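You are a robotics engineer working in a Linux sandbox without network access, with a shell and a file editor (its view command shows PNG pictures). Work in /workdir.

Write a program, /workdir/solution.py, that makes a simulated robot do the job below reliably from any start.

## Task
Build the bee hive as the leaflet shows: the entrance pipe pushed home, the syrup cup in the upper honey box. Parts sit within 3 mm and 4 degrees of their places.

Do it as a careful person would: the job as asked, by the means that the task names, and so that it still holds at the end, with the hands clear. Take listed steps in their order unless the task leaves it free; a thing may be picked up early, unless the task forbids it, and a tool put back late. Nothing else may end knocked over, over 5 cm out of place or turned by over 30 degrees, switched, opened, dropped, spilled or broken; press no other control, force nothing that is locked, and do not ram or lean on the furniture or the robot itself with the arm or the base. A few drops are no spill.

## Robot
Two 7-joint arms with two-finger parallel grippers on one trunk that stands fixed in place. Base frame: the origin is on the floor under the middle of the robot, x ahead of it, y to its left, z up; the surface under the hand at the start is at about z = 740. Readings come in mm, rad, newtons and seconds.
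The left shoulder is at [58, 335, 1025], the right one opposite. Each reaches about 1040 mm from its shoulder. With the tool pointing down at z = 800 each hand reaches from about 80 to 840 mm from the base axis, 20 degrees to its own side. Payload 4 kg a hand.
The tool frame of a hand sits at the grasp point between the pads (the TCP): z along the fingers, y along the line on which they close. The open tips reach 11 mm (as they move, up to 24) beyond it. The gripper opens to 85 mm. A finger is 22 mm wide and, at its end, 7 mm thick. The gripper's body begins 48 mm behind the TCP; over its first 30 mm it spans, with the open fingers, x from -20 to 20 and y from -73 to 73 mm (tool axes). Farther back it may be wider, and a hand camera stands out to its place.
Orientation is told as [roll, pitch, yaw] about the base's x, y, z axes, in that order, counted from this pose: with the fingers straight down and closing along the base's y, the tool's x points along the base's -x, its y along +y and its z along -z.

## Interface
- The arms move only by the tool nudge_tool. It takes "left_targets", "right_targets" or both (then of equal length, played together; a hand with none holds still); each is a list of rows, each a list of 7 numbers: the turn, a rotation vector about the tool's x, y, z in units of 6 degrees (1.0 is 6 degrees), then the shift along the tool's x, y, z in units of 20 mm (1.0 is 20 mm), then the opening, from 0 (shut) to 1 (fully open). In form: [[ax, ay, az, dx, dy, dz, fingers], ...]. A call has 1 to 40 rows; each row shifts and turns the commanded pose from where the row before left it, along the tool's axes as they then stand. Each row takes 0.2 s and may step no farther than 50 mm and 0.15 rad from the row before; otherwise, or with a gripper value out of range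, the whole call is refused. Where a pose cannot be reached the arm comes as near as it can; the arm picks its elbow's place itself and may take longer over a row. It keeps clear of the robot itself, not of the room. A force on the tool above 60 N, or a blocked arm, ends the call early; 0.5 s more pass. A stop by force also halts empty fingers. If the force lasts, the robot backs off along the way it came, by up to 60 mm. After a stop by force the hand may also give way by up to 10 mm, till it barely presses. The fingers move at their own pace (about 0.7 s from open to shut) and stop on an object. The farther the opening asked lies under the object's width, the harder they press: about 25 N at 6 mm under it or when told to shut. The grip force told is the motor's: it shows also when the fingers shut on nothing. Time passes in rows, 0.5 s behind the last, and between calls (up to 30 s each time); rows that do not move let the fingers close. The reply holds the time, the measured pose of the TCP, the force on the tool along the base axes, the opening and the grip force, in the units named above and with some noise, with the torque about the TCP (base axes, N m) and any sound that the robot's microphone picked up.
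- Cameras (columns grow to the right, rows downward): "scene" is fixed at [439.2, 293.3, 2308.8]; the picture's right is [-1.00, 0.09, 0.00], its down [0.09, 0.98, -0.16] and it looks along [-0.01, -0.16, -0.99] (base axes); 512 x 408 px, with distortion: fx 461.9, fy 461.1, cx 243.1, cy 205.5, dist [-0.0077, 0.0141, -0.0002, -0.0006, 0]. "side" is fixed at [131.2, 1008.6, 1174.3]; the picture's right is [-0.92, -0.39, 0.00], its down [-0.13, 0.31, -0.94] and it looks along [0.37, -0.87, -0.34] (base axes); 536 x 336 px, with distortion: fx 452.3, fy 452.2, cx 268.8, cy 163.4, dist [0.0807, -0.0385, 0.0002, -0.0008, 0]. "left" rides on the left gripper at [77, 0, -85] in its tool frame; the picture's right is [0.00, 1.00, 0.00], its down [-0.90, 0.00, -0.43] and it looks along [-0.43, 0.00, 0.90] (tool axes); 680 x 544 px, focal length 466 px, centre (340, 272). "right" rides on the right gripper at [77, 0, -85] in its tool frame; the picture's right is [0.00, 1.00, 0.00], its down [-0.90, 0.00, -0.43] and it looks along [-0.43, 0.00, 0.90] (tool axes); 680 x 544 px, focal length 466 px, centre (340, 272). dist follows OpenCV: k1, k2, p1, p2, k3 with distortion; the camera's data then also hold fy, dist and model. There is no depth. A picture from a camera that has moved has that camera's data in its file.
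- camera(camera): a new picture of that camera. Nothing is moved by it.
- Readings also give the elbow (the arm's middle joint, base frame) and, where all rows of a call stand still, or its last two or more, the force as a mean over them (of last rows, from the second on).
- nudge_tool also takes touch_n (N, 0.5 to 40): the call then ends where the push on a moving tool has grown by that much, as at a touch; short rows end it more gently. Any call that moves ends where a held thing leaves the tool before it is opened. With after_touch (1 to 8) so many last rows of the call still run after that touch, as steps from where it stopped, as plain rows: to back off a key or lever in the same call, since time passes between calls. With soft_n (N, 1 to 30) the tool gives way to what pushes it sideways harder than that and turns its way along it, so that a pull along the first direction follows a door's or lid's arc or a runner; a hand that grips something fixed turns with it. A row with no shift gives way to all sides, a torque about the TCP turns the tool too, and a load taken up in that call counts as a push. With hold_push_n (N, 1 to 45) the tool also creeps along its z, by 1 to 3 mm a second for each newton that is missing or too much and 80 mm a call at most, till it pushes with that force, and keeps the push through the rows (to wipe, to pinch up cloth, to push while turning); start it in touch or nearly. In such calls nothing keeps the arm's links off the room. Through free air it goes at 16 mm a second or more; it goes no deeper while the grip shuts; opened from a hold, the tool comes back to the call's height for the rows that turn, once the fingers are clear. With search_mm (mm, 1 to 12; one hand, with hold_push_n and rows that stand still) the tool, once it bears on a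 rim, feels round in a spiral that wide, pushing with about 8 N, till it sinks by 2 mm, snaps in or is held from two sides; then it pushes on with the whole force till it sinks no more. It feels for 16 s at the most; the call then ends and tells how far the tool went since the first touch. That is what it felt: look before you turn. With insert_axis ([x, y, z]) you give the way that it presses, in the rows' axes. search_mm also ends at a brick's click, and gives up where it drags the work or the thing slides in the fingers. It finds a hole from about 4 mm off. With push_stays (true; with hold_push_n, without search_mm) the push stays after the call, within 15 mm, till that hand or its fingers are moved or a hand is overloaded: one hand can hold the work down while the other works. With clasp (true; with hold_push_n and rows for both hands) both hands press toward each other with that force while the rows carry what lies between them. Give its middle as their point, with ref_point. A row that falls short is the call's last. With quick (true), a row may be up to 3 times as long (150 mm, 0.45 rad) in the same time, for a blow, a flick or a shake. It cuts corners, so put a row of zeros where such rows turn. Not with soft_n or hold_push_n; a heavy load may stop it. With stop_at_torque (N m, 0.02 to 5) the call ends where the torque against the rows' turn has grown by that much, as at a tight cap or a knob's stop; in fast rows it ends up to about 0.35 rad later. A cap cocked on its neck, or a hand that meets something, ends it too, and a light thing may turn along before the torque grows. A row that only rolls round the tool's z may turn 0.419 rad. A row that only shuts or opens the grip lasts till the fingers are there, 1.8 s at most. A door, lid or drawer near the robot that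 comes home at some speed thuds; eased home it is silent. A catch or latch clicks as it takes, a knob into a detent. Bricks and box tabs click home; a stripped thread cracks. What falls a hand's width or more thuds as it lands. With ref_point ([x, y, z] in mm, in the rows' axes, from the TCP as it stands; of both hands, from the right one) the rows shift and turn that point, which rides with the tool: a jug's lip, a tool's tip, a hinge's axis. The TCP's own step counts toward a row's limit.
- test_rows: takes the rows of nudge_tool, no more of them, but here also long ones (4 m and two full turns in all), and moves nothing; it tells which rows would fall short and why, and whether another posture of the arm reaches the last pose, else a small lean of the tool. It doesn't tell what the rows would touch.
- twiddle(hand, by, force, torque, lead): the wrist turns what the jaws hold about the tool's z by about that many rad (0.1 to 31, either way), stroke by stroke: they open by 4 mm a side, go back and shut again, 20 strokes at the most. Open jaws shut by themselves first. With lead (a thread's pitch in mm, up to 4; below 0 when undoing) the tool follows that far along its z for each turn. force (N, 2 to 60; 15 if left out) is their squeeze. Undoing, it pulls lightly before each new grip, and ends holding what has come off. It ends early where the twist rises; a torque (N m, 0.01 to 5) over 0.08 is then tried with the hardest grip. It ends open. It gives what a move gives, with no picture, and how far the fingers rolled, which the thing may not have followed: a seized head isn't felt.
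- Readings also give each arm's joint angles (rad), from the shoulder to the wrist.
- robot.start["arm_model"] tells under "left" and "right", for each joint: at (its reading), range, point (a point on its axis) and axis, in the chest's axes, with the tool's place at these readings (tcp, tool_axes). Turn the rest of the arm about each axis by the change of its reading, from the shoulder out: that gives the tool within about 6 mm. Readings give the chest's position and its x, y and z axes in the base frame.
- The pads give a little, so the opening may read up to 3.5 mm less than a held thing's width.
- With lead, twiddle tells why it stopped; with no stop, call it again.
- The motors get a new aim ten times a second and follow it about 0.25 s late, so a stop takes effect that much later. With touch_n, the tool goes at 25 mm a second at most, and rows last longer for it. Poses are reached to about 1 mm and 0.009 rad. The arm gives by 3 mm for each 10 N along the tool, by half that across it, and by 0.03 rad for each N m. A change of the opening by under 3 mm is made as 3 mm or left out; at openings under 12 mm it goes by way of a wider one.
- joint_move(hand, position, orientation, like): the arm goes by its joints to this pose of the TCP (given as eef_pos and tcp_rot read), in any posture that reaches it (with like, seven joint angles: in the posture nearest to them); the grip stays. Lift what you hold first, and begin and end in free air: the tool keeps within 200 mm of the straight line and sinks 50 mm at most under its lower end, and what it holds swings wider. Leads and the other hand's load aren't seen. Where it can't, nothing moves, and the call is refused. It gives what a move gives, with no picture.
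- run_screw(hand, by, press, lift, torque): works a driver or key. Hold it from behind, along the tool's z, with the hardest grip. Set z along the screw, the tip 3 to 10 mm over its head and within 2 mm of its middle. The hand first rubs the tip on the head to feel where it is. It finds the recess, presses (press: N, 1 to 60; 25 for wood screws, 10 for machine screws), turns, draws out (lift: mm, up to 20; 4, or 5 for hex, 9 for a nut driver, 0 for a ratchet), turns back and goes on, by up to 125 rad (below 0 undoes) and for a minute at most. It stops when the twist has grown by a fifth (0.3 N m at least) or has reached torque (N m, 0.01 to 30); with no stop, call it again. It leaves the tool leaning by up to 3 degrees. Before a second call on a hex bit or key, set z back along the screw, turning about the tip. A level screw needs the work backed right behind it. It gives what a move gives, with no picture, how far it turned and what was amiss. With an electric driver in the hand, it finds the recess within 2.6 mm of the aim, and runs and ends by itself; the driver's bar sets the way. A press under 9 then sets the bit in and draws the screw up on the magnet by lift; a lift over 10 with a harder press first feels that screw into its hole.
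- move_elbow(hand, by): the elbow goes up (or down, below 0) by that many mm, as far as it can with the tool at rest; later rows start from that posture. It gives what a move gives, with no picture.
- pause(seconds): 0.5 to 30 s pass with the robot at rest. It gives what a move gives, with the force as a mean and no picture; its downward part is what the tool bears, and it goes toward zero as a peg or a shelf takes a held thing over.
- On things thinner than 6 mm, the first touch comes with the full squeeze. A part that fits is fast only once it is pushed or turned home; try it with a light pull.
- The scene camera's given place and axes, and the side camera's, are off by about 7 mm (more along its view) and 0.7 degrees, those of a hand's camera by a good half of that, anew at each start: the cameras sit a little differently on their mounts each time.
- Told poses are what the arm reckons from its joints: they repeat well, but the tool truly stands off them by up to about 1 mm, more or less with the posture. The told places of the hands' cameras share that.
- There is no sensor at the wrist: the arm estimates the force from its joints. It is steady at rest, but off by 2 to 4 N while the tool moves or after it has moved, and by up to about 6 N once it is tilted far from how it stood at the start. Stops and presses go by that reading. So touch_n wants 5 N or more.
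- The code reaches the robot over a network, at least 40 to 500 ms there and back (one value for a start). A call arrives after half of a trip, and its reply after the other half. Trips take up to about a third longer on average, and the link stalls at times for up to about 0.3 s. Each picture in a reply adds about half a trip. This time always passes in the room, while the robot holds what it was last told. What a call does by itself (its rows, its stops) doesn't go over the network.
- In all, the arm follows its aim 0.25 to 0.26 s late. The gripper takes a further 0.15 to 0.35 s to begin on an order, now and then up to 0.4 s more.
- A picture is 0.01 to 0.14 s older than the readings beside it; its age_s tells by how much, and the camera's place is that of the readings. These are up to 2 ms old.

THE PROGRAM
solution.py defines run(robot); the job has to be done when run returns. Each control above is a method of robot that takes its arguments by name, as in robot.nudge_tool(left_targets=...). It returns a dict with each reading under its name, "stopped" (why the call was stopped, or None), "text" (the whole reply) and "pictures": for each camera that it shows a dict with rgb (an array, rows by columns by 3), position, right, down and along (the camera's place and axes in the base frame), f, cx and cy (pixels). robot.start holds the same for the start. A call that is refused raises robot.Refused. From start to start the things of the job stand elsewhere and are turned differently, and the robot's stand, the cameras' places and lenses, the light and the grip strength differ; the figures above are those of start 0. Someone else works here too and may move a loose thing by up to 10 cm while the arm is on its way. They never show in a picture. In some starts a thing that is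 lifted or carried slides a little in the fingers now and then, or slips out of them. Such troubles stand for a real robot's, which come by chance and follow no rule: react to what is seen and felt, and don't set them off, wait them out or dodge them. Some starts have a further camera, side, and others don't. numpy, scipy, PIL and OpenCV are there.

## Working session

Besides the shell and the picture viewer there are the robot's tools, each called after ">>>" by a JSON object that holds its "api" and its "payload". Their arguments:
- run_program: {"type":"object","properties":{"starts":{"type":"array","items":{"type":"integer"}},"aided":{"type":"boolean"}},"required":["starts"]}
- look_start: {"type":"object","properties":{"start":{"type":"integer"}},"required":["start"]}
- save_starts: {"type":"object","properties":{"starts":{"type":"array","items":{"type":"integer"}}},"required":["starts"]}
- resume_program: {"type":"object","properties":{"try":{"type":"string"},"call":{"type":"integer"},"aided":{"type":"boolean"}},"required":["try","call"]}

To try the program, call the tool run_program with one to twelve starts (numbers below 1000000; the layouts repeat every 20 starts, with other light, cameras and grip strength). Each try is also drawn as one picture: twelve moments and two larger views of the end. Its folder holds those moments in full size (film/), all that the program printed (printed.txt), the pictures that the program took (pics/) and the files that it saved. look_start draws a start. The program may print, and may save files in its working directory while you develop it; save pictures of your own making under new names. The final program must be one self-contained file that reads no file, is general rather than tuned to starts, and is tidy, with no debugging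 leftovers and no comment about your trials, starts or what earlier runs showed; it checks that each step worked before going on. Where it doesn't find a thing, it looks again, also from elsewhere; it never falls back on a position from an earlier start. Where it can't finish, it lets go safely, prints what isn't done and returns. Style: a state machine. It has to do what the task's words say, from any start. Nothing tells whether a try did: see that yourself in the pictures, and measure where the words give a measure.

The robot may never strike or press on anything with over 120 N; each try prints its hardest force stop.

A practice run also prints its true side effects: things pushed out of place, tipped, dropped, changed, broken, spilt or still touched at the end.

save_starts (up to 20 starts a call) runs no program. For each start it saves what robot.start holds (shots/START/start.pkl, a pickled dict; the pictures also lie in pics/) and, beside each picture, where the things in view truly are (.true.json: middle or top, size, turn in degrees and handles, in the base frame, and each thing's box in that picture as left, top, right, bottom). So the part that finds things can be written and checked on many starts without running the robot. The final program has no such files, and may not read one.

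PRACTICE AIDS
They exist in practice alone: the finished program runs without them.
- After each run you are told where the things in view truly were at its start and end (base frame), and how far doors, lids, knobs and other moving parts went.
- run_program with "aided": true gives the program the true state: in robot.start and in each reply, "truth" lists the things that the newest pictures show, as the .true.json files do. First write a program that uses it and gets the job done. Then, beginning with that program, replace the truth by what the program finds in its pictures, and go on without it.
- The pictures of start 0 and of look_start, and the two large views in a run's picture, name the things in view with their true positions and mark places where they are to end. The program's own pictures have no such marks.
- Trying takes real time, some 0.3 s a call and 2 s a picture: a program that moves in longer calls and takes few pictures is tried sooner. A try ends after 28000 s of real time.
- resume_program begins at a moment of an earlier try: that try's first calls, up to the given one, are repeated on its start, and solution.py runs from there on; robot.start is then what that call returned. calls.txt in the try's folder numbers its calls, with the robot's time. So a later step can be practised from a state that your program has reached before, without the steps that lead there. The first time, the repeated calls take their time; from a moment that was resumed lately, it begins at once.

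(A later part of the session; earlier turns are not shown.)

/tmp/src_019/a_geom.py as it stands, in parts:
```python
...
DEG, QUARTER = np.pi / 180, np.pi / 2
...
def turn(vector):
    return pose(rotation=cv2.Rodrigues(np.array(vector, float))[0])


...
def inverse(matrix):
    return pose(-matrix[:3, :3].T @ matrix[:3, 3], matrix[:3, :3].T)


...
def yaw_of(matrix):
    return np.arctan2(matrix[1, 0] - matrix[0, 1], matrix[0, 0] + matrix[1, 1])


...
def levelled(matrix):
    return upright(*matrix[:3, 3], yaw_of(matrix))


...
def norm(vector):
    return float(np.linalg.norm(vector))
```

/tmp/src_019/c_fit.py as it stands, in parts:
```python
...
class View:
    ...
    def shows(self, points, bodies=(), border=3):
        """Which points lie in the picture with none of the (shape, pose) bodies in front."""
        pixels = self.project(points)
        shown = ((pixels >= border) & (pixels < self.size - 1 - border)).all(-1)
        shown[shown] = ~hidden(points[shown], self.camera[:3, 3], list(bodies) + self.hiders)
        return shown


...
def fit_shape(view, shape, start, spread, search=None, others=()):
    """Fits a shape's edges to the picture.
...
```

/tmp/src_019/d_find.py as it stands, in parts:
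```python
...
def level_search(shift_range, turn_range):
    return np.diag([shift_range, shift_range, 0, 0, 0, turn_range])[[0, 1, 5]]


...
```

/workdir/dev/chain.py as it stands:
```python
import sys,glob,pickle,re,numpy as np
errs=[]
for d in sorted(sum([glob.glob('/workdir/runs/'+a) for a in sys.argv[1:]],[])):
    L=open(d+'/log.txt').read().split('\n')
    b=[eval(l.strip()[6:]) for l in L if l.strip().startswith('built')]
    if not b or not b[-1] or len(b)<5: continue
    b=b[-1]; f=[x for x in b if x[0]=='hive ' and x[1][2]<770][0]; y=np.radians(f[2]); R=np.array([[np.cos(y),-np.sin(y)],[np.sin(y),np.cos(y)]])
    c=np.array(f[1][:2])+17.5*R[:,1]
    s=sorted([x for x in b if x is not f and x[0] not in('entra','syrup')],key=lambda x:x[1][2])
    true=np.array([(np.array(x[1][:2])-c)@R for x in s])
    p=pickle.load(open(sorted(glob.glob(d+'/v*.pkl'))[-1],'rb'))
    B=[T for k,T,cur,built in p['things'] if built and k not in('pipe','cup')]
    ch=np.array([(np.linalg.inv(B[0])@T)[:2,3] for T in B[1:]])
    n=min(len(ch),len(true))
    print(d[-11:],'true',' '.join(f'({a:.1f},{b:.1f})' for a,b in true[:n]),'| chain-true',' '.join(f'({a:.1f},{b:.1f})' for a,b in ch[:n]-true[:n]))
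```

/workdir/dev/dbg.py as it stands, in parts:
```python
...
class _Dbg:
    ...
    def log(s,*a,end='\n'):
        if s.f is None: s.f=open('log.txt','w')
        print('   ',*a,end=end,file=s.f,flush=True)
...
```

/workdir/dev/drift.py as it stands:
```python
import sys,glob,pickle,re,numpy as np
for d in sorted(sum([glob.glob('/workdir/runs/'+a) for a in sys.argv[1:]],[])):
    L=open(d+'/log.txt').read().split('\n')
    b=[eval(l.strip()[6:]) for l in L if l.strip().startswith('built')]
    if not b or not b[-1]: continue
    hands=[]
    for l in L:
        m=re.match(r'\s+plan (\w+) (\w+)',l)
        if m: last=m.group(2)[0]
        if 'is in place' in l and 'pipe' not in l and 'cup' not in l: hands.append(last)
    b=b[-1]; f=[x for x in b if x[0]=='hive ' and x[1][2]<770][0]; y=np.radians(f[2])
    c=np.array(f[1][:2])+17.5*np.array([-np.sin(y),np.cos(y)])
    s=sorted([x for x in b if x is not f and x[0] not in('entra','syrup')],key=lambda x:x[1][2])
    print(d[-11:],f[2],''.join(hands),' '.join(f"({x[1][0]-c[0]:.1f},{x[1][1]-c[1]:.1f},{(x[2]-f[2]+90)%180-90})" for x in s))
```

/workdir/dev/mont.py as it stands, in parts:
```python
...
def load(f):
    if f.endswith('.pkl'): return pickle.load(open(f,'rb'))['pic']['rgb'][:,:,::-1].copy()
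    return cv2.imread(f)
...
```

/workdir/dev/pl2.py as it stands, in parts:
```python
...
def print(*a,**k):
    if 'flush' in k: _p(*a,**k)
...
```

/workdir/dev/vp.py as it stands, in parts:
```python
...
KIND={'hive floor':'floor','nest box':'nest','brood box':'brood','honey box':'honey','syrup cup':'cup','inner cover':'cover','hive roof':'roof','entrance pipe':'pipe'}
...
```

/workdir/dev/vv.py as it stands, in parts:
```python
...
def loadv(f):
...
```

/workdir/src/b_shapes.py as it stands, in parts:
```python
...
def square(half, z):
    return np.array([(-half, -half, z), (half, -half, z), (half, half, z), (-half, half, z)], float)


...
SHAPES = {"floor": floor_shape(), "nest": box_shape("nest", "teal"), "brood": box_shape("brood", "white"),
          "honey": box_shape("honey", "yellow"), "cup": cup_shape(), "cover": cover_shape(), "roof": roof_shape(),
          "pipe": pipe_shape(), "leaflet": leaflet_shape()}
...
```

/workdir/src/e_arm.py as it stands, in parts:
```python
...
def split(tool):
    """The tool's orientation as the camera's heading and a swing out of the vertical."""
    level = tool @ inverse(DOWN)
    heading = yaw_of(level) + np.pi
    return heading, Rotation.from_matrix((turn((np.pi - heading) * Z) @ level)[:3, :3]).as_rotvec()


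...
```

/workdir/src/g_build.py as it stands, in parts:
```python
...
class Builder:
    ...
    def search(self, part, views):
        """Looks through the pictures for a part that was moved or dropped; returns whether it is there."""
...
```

>>> {"api": "run_program", "payload": {"starts": [23,45,46,48,49,50,51,52,53,54,56,58], "aided": true}}

```text
start 23: the program ran to its end; ended at 678 s after 353 calls; force stops 0; side effects: none; picture: runs/026_start23/film.png
truly, at the start (base frame, mm): hive floor middle [467.0, 70.0, 757.0], turned 126.0 degrees; nest box middle [399.0, 275.0, 771.0], turned -168.0 degrees; brood box middle [616.0, -162.0, 766.0], turned -61.0 degrees; honey box middle [417.0, -165.0, 762.0], turned 35.0 degrees; honey box middle [579.0, 280.0, 762.0], turned 92.0 degrees; syrup cup middle [367.0, 466.0, 752.0], turned -90.0 degrees; inner cover middle [674.0, 484.0, 750.0], turned 3.0 degrees; hive roof middle [584.0, -378.0, 772.0], turned 165.0 degrees; entrance pipe middle [410.0, -297.0, 752.0], turned -126.0 degrees; hive leaflet middle [834.0, 133.0, 873.0], turned -89.0 degrees
truly, at the end (base frame, mm): hive floor middle [462.0, 67.0, 757.0], turned 126.0 degrees; nest box middle [448.0, 56.0, 793.0], turned 126.0 degrees; brood box middle [448.0, 57.0, 838.0], turned 125.0 degrees; honey box middle [449.0, 56.0, 874.0], turned 125.0 degrees; honey box middle [449.0, 57.0, 906.0], turned 125.0 degrees; syrup cup middle [450.0, 57.0, 900.0], turned 170.0 degrees; inner cover middle [449.0, 57.0, 926.0], turned 126.0 degrees; hive roof middle [450.0, 57.0, 952.0], turned -54.0 degrees; entrance pipe middle [500.0, 94.0, 785.0], turned 126.0 degrees
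The hive is built.

start 45: the program ran to its end; ended at 613 s after 334 calls; force stops 0; side effects: none; picture: runs/026_start45/film.png
truly, at the start (base frame, mm): hive floor middle [611.0, 47.0, 757.0], turned -88.0 degrees; nest box middle [500.0, 260.0, 771.0], turned 148.0 degrees; brood box middle [704.0, -149.0, 766.0], turned 24.0 degrees; honey box middle [510.0, -121.0, 762.0], turned -112.0 degrees; honey box middle [717.0, 206.0, 762.0], turned 96.0 degrees; syrup cup middle [542.0, 469.0, 752.0], turned -154.0 degrees; inner cover middle [800.0, 388.0, 750.0], turned 126.0 degrees; hive roof middle [653.0, -385.0, 772.0], turned 40.0 degrees; entrance pipe middle [493.0, -392.0, 752.0], turned -154.0 degrees
truly, at the end (base frame, mm): hive floor middle [615.0, 48.0, 757.0], turned -88.0 degrees; nest box middle [633.0, 49.0, 793.0], turned -88.0 degrees; brood box middle [633.0, 48.0, 838.0], turned -88.0 degrees; honey box middle [633.0, 49.0, 906.0], turned -87.0 degrees; honey box middle [633.0, 48.0, 874.0], turned -88.0 degrees; syrup cup middle [634.0, 48.0, 900.0], turned 120.0 degrees; inner cover middle [634.0, 48.0, 926.0], turned -87.0 degrees; hive roof middle [633.0, 48.0, 952.0], turned 93.0 degrees; entrance pipe middle [568.0, 46.0, 785.0], turned -88.0 degrees
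The hive is built.

start 46: the program ran to its end; ended at 614 s after 320 calls; force stops 0; side effects: none; picture: runs/026_start46/film.png
truly, at the start (base frame, mm): hive floor middle [608.0, 8.0, 757.0], turned -89.0 degrees; nest box middle [520.0, 161.0, 771.0], turned 92.0 degrees; brood box middle [702.0, -146.0, 766.0], turned 173.0 degrees; honey box middle [500.0, -174.0, 762.0], turned -109.0 degrees; honey box middle [705.0, 180.0, 762.0], turned 145.0 degrees; syrup cup middle [546.0, 397.0, 752.0], turned -108.0 degrees; inner cover middle [702.0, 420.0, 750.0], turned -42.0 degrees; hive roof middle [669.0, -377.0, 772.0], turned -108.0 degrees; entrance pipe middle [456.0, -360.0, 752.0], turned 24.0 degrees
truly, at the end (base frame, mm): hive floor middle [612.0, 8.0, 757.0], turned -90.0 degrees; nest box middle [629.0, 8.0, 793.0], turned -89.0 degrees; brood box middle [630.0, 8.0, 838.0], turned -89.0 degrees; honey box middle [630.0, 8.0, 906.0], turned -89.0 degrees; honey box middle [630.0, 9.0, 874.0], turned -89.0 degrees; syrup cup middle [631.0, 7.0, 900.0], turned 143.0 degrees; inner cover middle [631.0, 8.0, 926.0], turned -89.0 degrees; hive roof middle [630.0, 9.0, 952.0], turned -89.0 degrees; entrance pipe middle [565.0, 7.0, 785.0], turned -89.0 degrees
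The hive is built.

start 48: the program ran to its end; ended at 657 s after 316 calls; force stops 0; side effects: none; picture: runs/026_start48/film.png
truly, at the start (base frame, mm): hive floor middle [484.0, -64.0, 757.0], turned -178.0 degrees; nest box middle [588.0, 109.0, 771.0], turned -104.0 degrees; brood box middle [650.0, -327.0, 766.0], turned -117.0 degrees; honey box middle [482.0, -273.0, 762.0], turned -94.0 degrees; honey box middle [673.0, -102.0, 762.0], turned 108.0 degrees; syrup cup middle [436.0, 261.0, 752.0], turned 140.0 degrees; inner cover middle [709.0, 329.0, 750.0], turned 6.0 degrees; hive roof middle [598.0, -514.0, 772.0], turned 175.0 degrees; entrance pipe middle [468.0, -435.0, 752.0], turned -133.0 degrees
truly, at the end (base frame, mm): hive floor middle [483.0, -69.0, 757.0], turned -179.0 degrees; nest box middle [483.0, -87.0, 793.0], turned -179.0 degrees; brood box middle [482.0, -87.0, 838.0], turned -178.0 degrees; honey box middle [482.0, -88.0, 906.0], turned -178.0 degrees; honey box middle [482.0, -88.0, 874.0], turned -178.0 degrees; syrup cup middle [482.0, -89.0, 900.0], turned -128.0 degrees; inner cover middle [482.0, -89.0, 926.0], turned -178.0 degrees; hive roof middle [482.0, -88.0, 952.0], turned 2.0 degrees; entrance pipe middle [481.0, -23.0, 785.0], turned -179.0 degrees
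The hive is built.

start 49: the program ran to its end; ended at 683 s after 341 calls; force stops 0; side effects: none; picture: runs/026_start49/film.png
truly, at the start (base frame, mm): hive floor middle [432.0, -25.0, 757.0], turned 94.0 degrees; nest box middle [388.0, 138.0, 771.0], turned -91.0 degrees; brood box middle [526.0, -197.0, 766.0], turned -94.0 degrees; honey box middle [343.0, -217.0, 762.0], turned 126.0 degrees; honey box middle [559.0, 147.0, 762.0], turned 2.0 degrees; syrup cup middle [496.0, 275.0, 752.0], turned 85.0 degrees; inner cover middle [480.0, 444.0, 750.0], turned -62.0 degrees; hive roof middle [454.0, -418.0, 772.0], turned -10.0 degrees; entrance pipe middle [324.0, -427.0, 752.0], turned 31.0 degrees; hive leaflet middle [764.0, -73.0, 873.0], turned -100.0 degrees
truly, at the end (base frame, mm): hive floor middle [429.0, -26.0, 757.0], turned 95.0 degrees; nest box middle [411.0, -28.0, 793.0], turned 95.0 degrees; brood box middle [412.0, -28.0, 838.0], turned 95.0 degrees; honey box middle [412.0, -28.0, 874.0], turned 95.0 degrees; honey box middle [412.0, -29.0, 906.0], turned 95.0 degrees; syrup cup middle [412.0, -29.0, 900.0], turned -44.0 degrees; inner cover middle [412.0, -29.0, 926.0], turned 95.0 degrees; hive roof middle [412.0, -29.0, 952.0], turned -85.0 degrees; entrance pipe middle [476.0, -23.0, 785.0], turned 94.0 degrees
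The hive is built.

start 50: the program ran to its end; ended at 706 s after 344 calls; force stops 0; side effects: none; picture: runs/026_start50/film.png
truly, at the start (base frame, mm): hive floor middle [525.0, -37.0, 757.0], turned -97.0 degrees; nest box middle [509.0, 197.0, 771.0], turned -177.0 degrees; brood box middle [734.0, -81.0, 766.0], turned -92.0 degrees; honey box middle [553.0, -254.0, 762.0], turned -136.0 degrees; honey box middle [711.0, 185.0, 762.0], turned -52.0 degrees; syrup cup middle [444.0, 356.0, 752.0], turned -111.0 degrees; inner cover middle [693.0, 396.0, 750.0], turned -55.0 degrees; hive roof middle [775.0, -459.0, 772.0], turned 161.0 degrees; entrance pipe middle [488.0, -453.0, 752.0], turned 49.0 degrees
truly, at the end (base frame, mm): hive floor middle [529.0, -37.0, 757.0], turned -97.0 degrees; nest box middle [547.0, -38.0, 793.0], turned -97.0 degrees; brood box middle [547.0, -39.0, 838.0], turned -98.0 degrees; honey box middle [547.0, -40.0, 874.0], turned -98.0 degrees; honey box middle [548.0, -39.0, 906.0], turned -97.0 degrees; syrup cup middle [548.0, -40.0, 900.0], turned 131.0 degrees; inner cover middle [548.0, -40.0, 926.0], turned -97.0 degrees; hive roof middle [549.0, -39.0, 952.0], turned 83.0 degrees; entrance pipe middle [484.0, -30.0, 785.0], turned -97.0 degrees
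Setback: the entrance pipe is not where it was
The hive is built.

start 51: the program ran to its end; ended at 715 s after 381 calls; force stops 0; side effects: none; picture: runs/026_start51/film.png
truly, at the start (base frame, mm): hive floor middle [341.0, -13.0, 757.0], turned -7.0 degrees; nest box middle [352.0, 174.0, 771.0], turned 176.0 degrees; brood box middle [525.0, -200.0, 766.0], turned 5.0 degrees; honey box middle [329.0, -208.0, 762.0], turned -88.0 degrees; honey box middle [531.0, 136.0, 762.0], turned -143.0 degrees; syrup cup middle [466.0, 357.0, 752.0], turned 108.0 degrees; inner cover middle [636.0, 340.0, 750.0], turned -22.0 degrees; hive roof middle [534.0, -441.0, 772.0], turned -12.0 degrees; entrance pipe middle [351.0, -409.0, 752.0], turned 15.0 degrees; hive leaflet middle [789.0, -105.0, 873.0], turned -79.0 degrees
truly, at the end (base frame, mm): hive floor middle [341.0, -8.0, 757.0], turned -6.0 degrees; nest box middle [342.0, 10.0, 793.0], turned -6.0 degrees; brood box middle [342.0, 9.0, 838.0], turned -6.0 degrees; honey box middle [342.0, 9.0, 874.0], turned -6.0 degrees; honey box middle [342.0, 9.0, 906.0], turned -5.0 degrees; syrup cup middle [343.0, 8.0, 900.0], turned 146.0 degrees; inner cover middle [342.0, 9.0, 926.0], turned -5.0 degrees; hive roof middle [342.0, 9.0, 952.0], turned 175.0 degrees; entrance pipe middle [335.0, -55.0, 785.0], turned -7.0 degrees
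Setback: the right hand falls short of its place
The hive is built.

start 52: the program ran to its end; ended at 600 s after 343 calls; force stops 0; side effects: none; picture: runs/026_start52/film.png
truly, at the start (base frame, mm): hive floor middle [462.0, 82.0, 757.0], turned -92.0 degrees; nest box middle [319.0, 241.0, 771.0], turned -84.0 degrees; brood box middle [550.0, -97.0, 766.0], turned -84.0 degrees; honey box middle [370.0, -128.0, 762.0], turned 33.0 degrees; honey box middle [496.0, 276.0, 762.0], turned -62.0 degrees; syrup cup middle [288.0, 460.0, 752.0], turned 7.0 degrees; inner cover middle [632.0, 484.0, 750.0], turned -161.0 degrees; hive roof middle [462.0, -354.0, 772.0], turned 26.0 degrees; entrance pipe middle [319.0, -277.0, 752.0], turned 17.0 degrees; hive leaflet middle [781.0, 136.0, 873.0], turned -86.0 degrees
truly, at the end (base frame, mm): hive floor middle [468.0, 83.0, 757.0], turned -92.0 degrees; nest box middle [486.0, 82.0, 793.0], turned -92.0 degrees; brood box middle [487.0, 82.0, 838.0], turned -92.0 degrees; honey box middle [486.0, 81.0, 906.0], turned -92.0 degrees; honey box middle [487.0, 81.0, 874.0], turned -92.0 degrees; syrup cup middle [487.0, 81.0, 900.0], turned 51.0 degrees; inner cover middle [487.0, 80.0, 926.0], turned -92.0 degrees; hive roof middle [486.0, 81.0, 952.0], turned -92.0 degrees; entrance pipe middle [422.0, 84.0, 785.0], turned -92.0 degrees
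The hive is built.

start 53: the program ran to its end; ended at 586 s after 316 calls; force stops 0; side effects: none; picture: runs/026_start53/film.png
truly, at the start (base frame, mm): hive floor middle [433.0, -52.0, 757.0], turned -179.0 degrees; nest box middle [431.0, 129.0, 771.0], turned 91.0 degrees; brood box middle [626.0, -124.0, 766.0], turned -72.0 degrees; honey box middle [442.0, -238.0, 762.0], turned -107.0 degrees; honey box middle [627.0, 63.0, 762.0], turned -99.0 degrees; syrup cup middle [711.0, 255.0, 752.0], turned 105.0 degrees; inner cover middle [603.0, 409.0, 750.0], turned 81.0 degrees; hive roof middle [646.0, -461.0, 772.0], turned 173.0 degrees; entrance pipe middle [457.0, -366.0, 752.0], turned -25.0 degrees; hive leaflet middle [848.0, -56.0, 873.0], turned -95.0 degrees
truly, at the end (base frame, mm): hive floor middle [433.0, -59.0, 757.0], turned -179.0 degrees; nest box middle [433.0, -77.0, 793.0], turned -179.0 degrees; brood box middle [433.0, -77.0, 838.0], turned -179.0 degrees; honey box middle [433.0, -77.0, 874.0], turned -179.0 degrees; honey box middle [434.0, -77.0, 906.0], turned -179.0 degrees; syrup cup middle [434.0, -78.0, 900.0], turned -72.0 degrees; inner cover middle [433.0, -77.0, 926.0], turned -179.0 degrees; hive roof middle [433.0, -77.0, 952.0], turned 1.0 degrees; entrance pipe middle [431.0, -12.0, 785.0], turned -179.0 degrees
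The hive is built.

start 54: the program ran to its end; ended at 580 s after 343 calls; force stops 0; side effects: none; picture: runs/026_start54/film.png
truly, at the start (base frame, mm): hive floor middle [622.0, 40.0, 757.0], turned -111.0 degrees; nest box middle [559.0, 278.0, 771.0], turned 116.0 degrees; brood box middle [675.0, -181.0, 766.0], turned 104.0 degrees; honey box middle [503.0, -142.0, 762.0], turned -17.0 degrees; honey box middle [780.0, 227.0, 762.0], turned -109.0 degrees; syrup cup middle [717.0, 466.0, 752.0], turned 93.0 degrees; inner cover middle [845.0, 439.0, 750.0], turned -107.0 degrees; hive roof middle [601.0, -441.0, 772.0], turned -142.0 degrees; entrance pipe middle [460.0, -345.0, 752.0], turned 179.0 degrees
truly, at the end (base frame, mm): hive floor middle [627.0, 38.0, 757.0], turned -112.0 degrees; nest box middle [643.0, 31.0, 793.0], turned -111.0 degrees; brood box middle [644.0, 31.0, 838.0], turned -112.0 degrees; honey box middle [644.0, 30.0, 874.0], turned -112.0 degrees; honey box middle [645.0, 30.0, 906.0], turned -112.0 degrees; syrup cup middle [645.0, 29.0, 900.0], turned 32.0 degrees; inner cover middle [645.0, 30.0, 926.0], turned -112.0 degrees; hive roof middle [644.0, 30.0, 952.0], turned -112.0 degrees; entrance pipe middle [583.0, 55.0, 785.0], turned -112.0 degrees
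Setback: the left hand was stopped: stopped in row 6 (left hand): the held thing left the tool; the commanded pose is now the measured one
Setback: the left hand falls short of its place
The hive is built.

start 56: the program ran to its end; ended at 747 s after 361 calls; force stops 0; side effects: none; picture: runs/026_start56/film.png
truly, at the start (base frame, mm): hive floor middle [726.0, -53.0, 757.0], turned -85.0 degrees; nest box middle [500.0, 145.0, 771.0], turned 11.0 degrees; brood box middle [782.0, -228.0, 766.0], turned 141.0 degrees; honey box middle [563.0, -254.0, 762.0], turned -40.0 degrees; honey box middle [724.0, 204.0, 762.0], turned 67.0 degrees; syrup cup middle [434.0, 289.0, 752.0], turned -24.0 degrees; inner cover middle [658.0, 427.0, 750.0], turned -123.0 degrees; hive roof middle [671.0, -510.0, 772.0], turned -168.0 degrees; entrance pipe middle [532.0, -428.0, 752.0], turned 70.0 degrees
truly, at the end (base frame, mm): hive floor middle [731.0, -55.0, 757.0], turned -86.0 degrees; nest box middle [749.0, -54.0, 793.0], turned -86.0 degrees; brood box middle [749.0, -55.0, 838.0], turned -86.0 degrees; honey box middle [749.0, -54.0, 906.0], turned -85.0 degrees; honey box middle [749.0, -54.0, 874.0], turned -85.0 degrees; syrup cup middle [750.0, -54.0, 900.0], turned -40.0 degrees; inner cover middle [749.0, -55.0, 926.0], turned -84.0 degrees; hive roof middle [748.0, -53.0, 952.0], turned -85.0 degrees; entrance pipe middle [685.0, -59.0, 785.0], turned -86.0 degrees
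The hive is built.

start 58: the program ran to its end; ended at 756 s after 360 calls; force stops 0; side effects: none; picture: runs/026_start58/film.png
truly, at the start (base frame, mm): hive floor middle [688.0, -15.0, 757.0], turned 168.0 degrees; nest box middle [513.0, 147.0, 771.0], turned -81.0 degrees; brood box middle [737.0, -240.0, 766.0], turned -177.0 degrees; honey box middle [524.0, -239.0, 762.0], turned 23.0 degrees; honey box middle [696.0, 170.0, 762.0], turned -96.0 degrees; syrup cup middle [528.0, 24.0, 752.0], turned 132.0 degrees; inner cover middle [648.0, 361.0, 750.0], turned 159.0 degrees; hive roof middle [641.0, -476.0, 772.0], turned 91.0 degrees; entrance pipe middle [486.0, -429.0, 752.0], turned 19.0 degrees
truly, at the end (base frame, mm): hive floor middle [686.0, -24.0, 757.0], turned 168.0 degrees; nest box middle [683.0, -41.0, 793.0], turned 168.0 degrees; brood box middle [683.0, -41.0, 838.0], turned 167.0 degrees; honey box middle [682.0, -42.0, 906.0], turned 168.0 degrees; honey box middle [682.0, -42.0, 874.0], turned 168.0 degrees; syrup cup middle [682.0, -41.0, 900.0], turned 76.0 degrees; inner cover middle [683.0, -41.0, 926.0], turned 168.0 degrees; hive roof middle [681.0, -42.0, 952.0], turned 168.0 degrees; entrance pipe middle [697.0, 22.0, 785.0], turned 168.0 degrees
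The hive is built.
```

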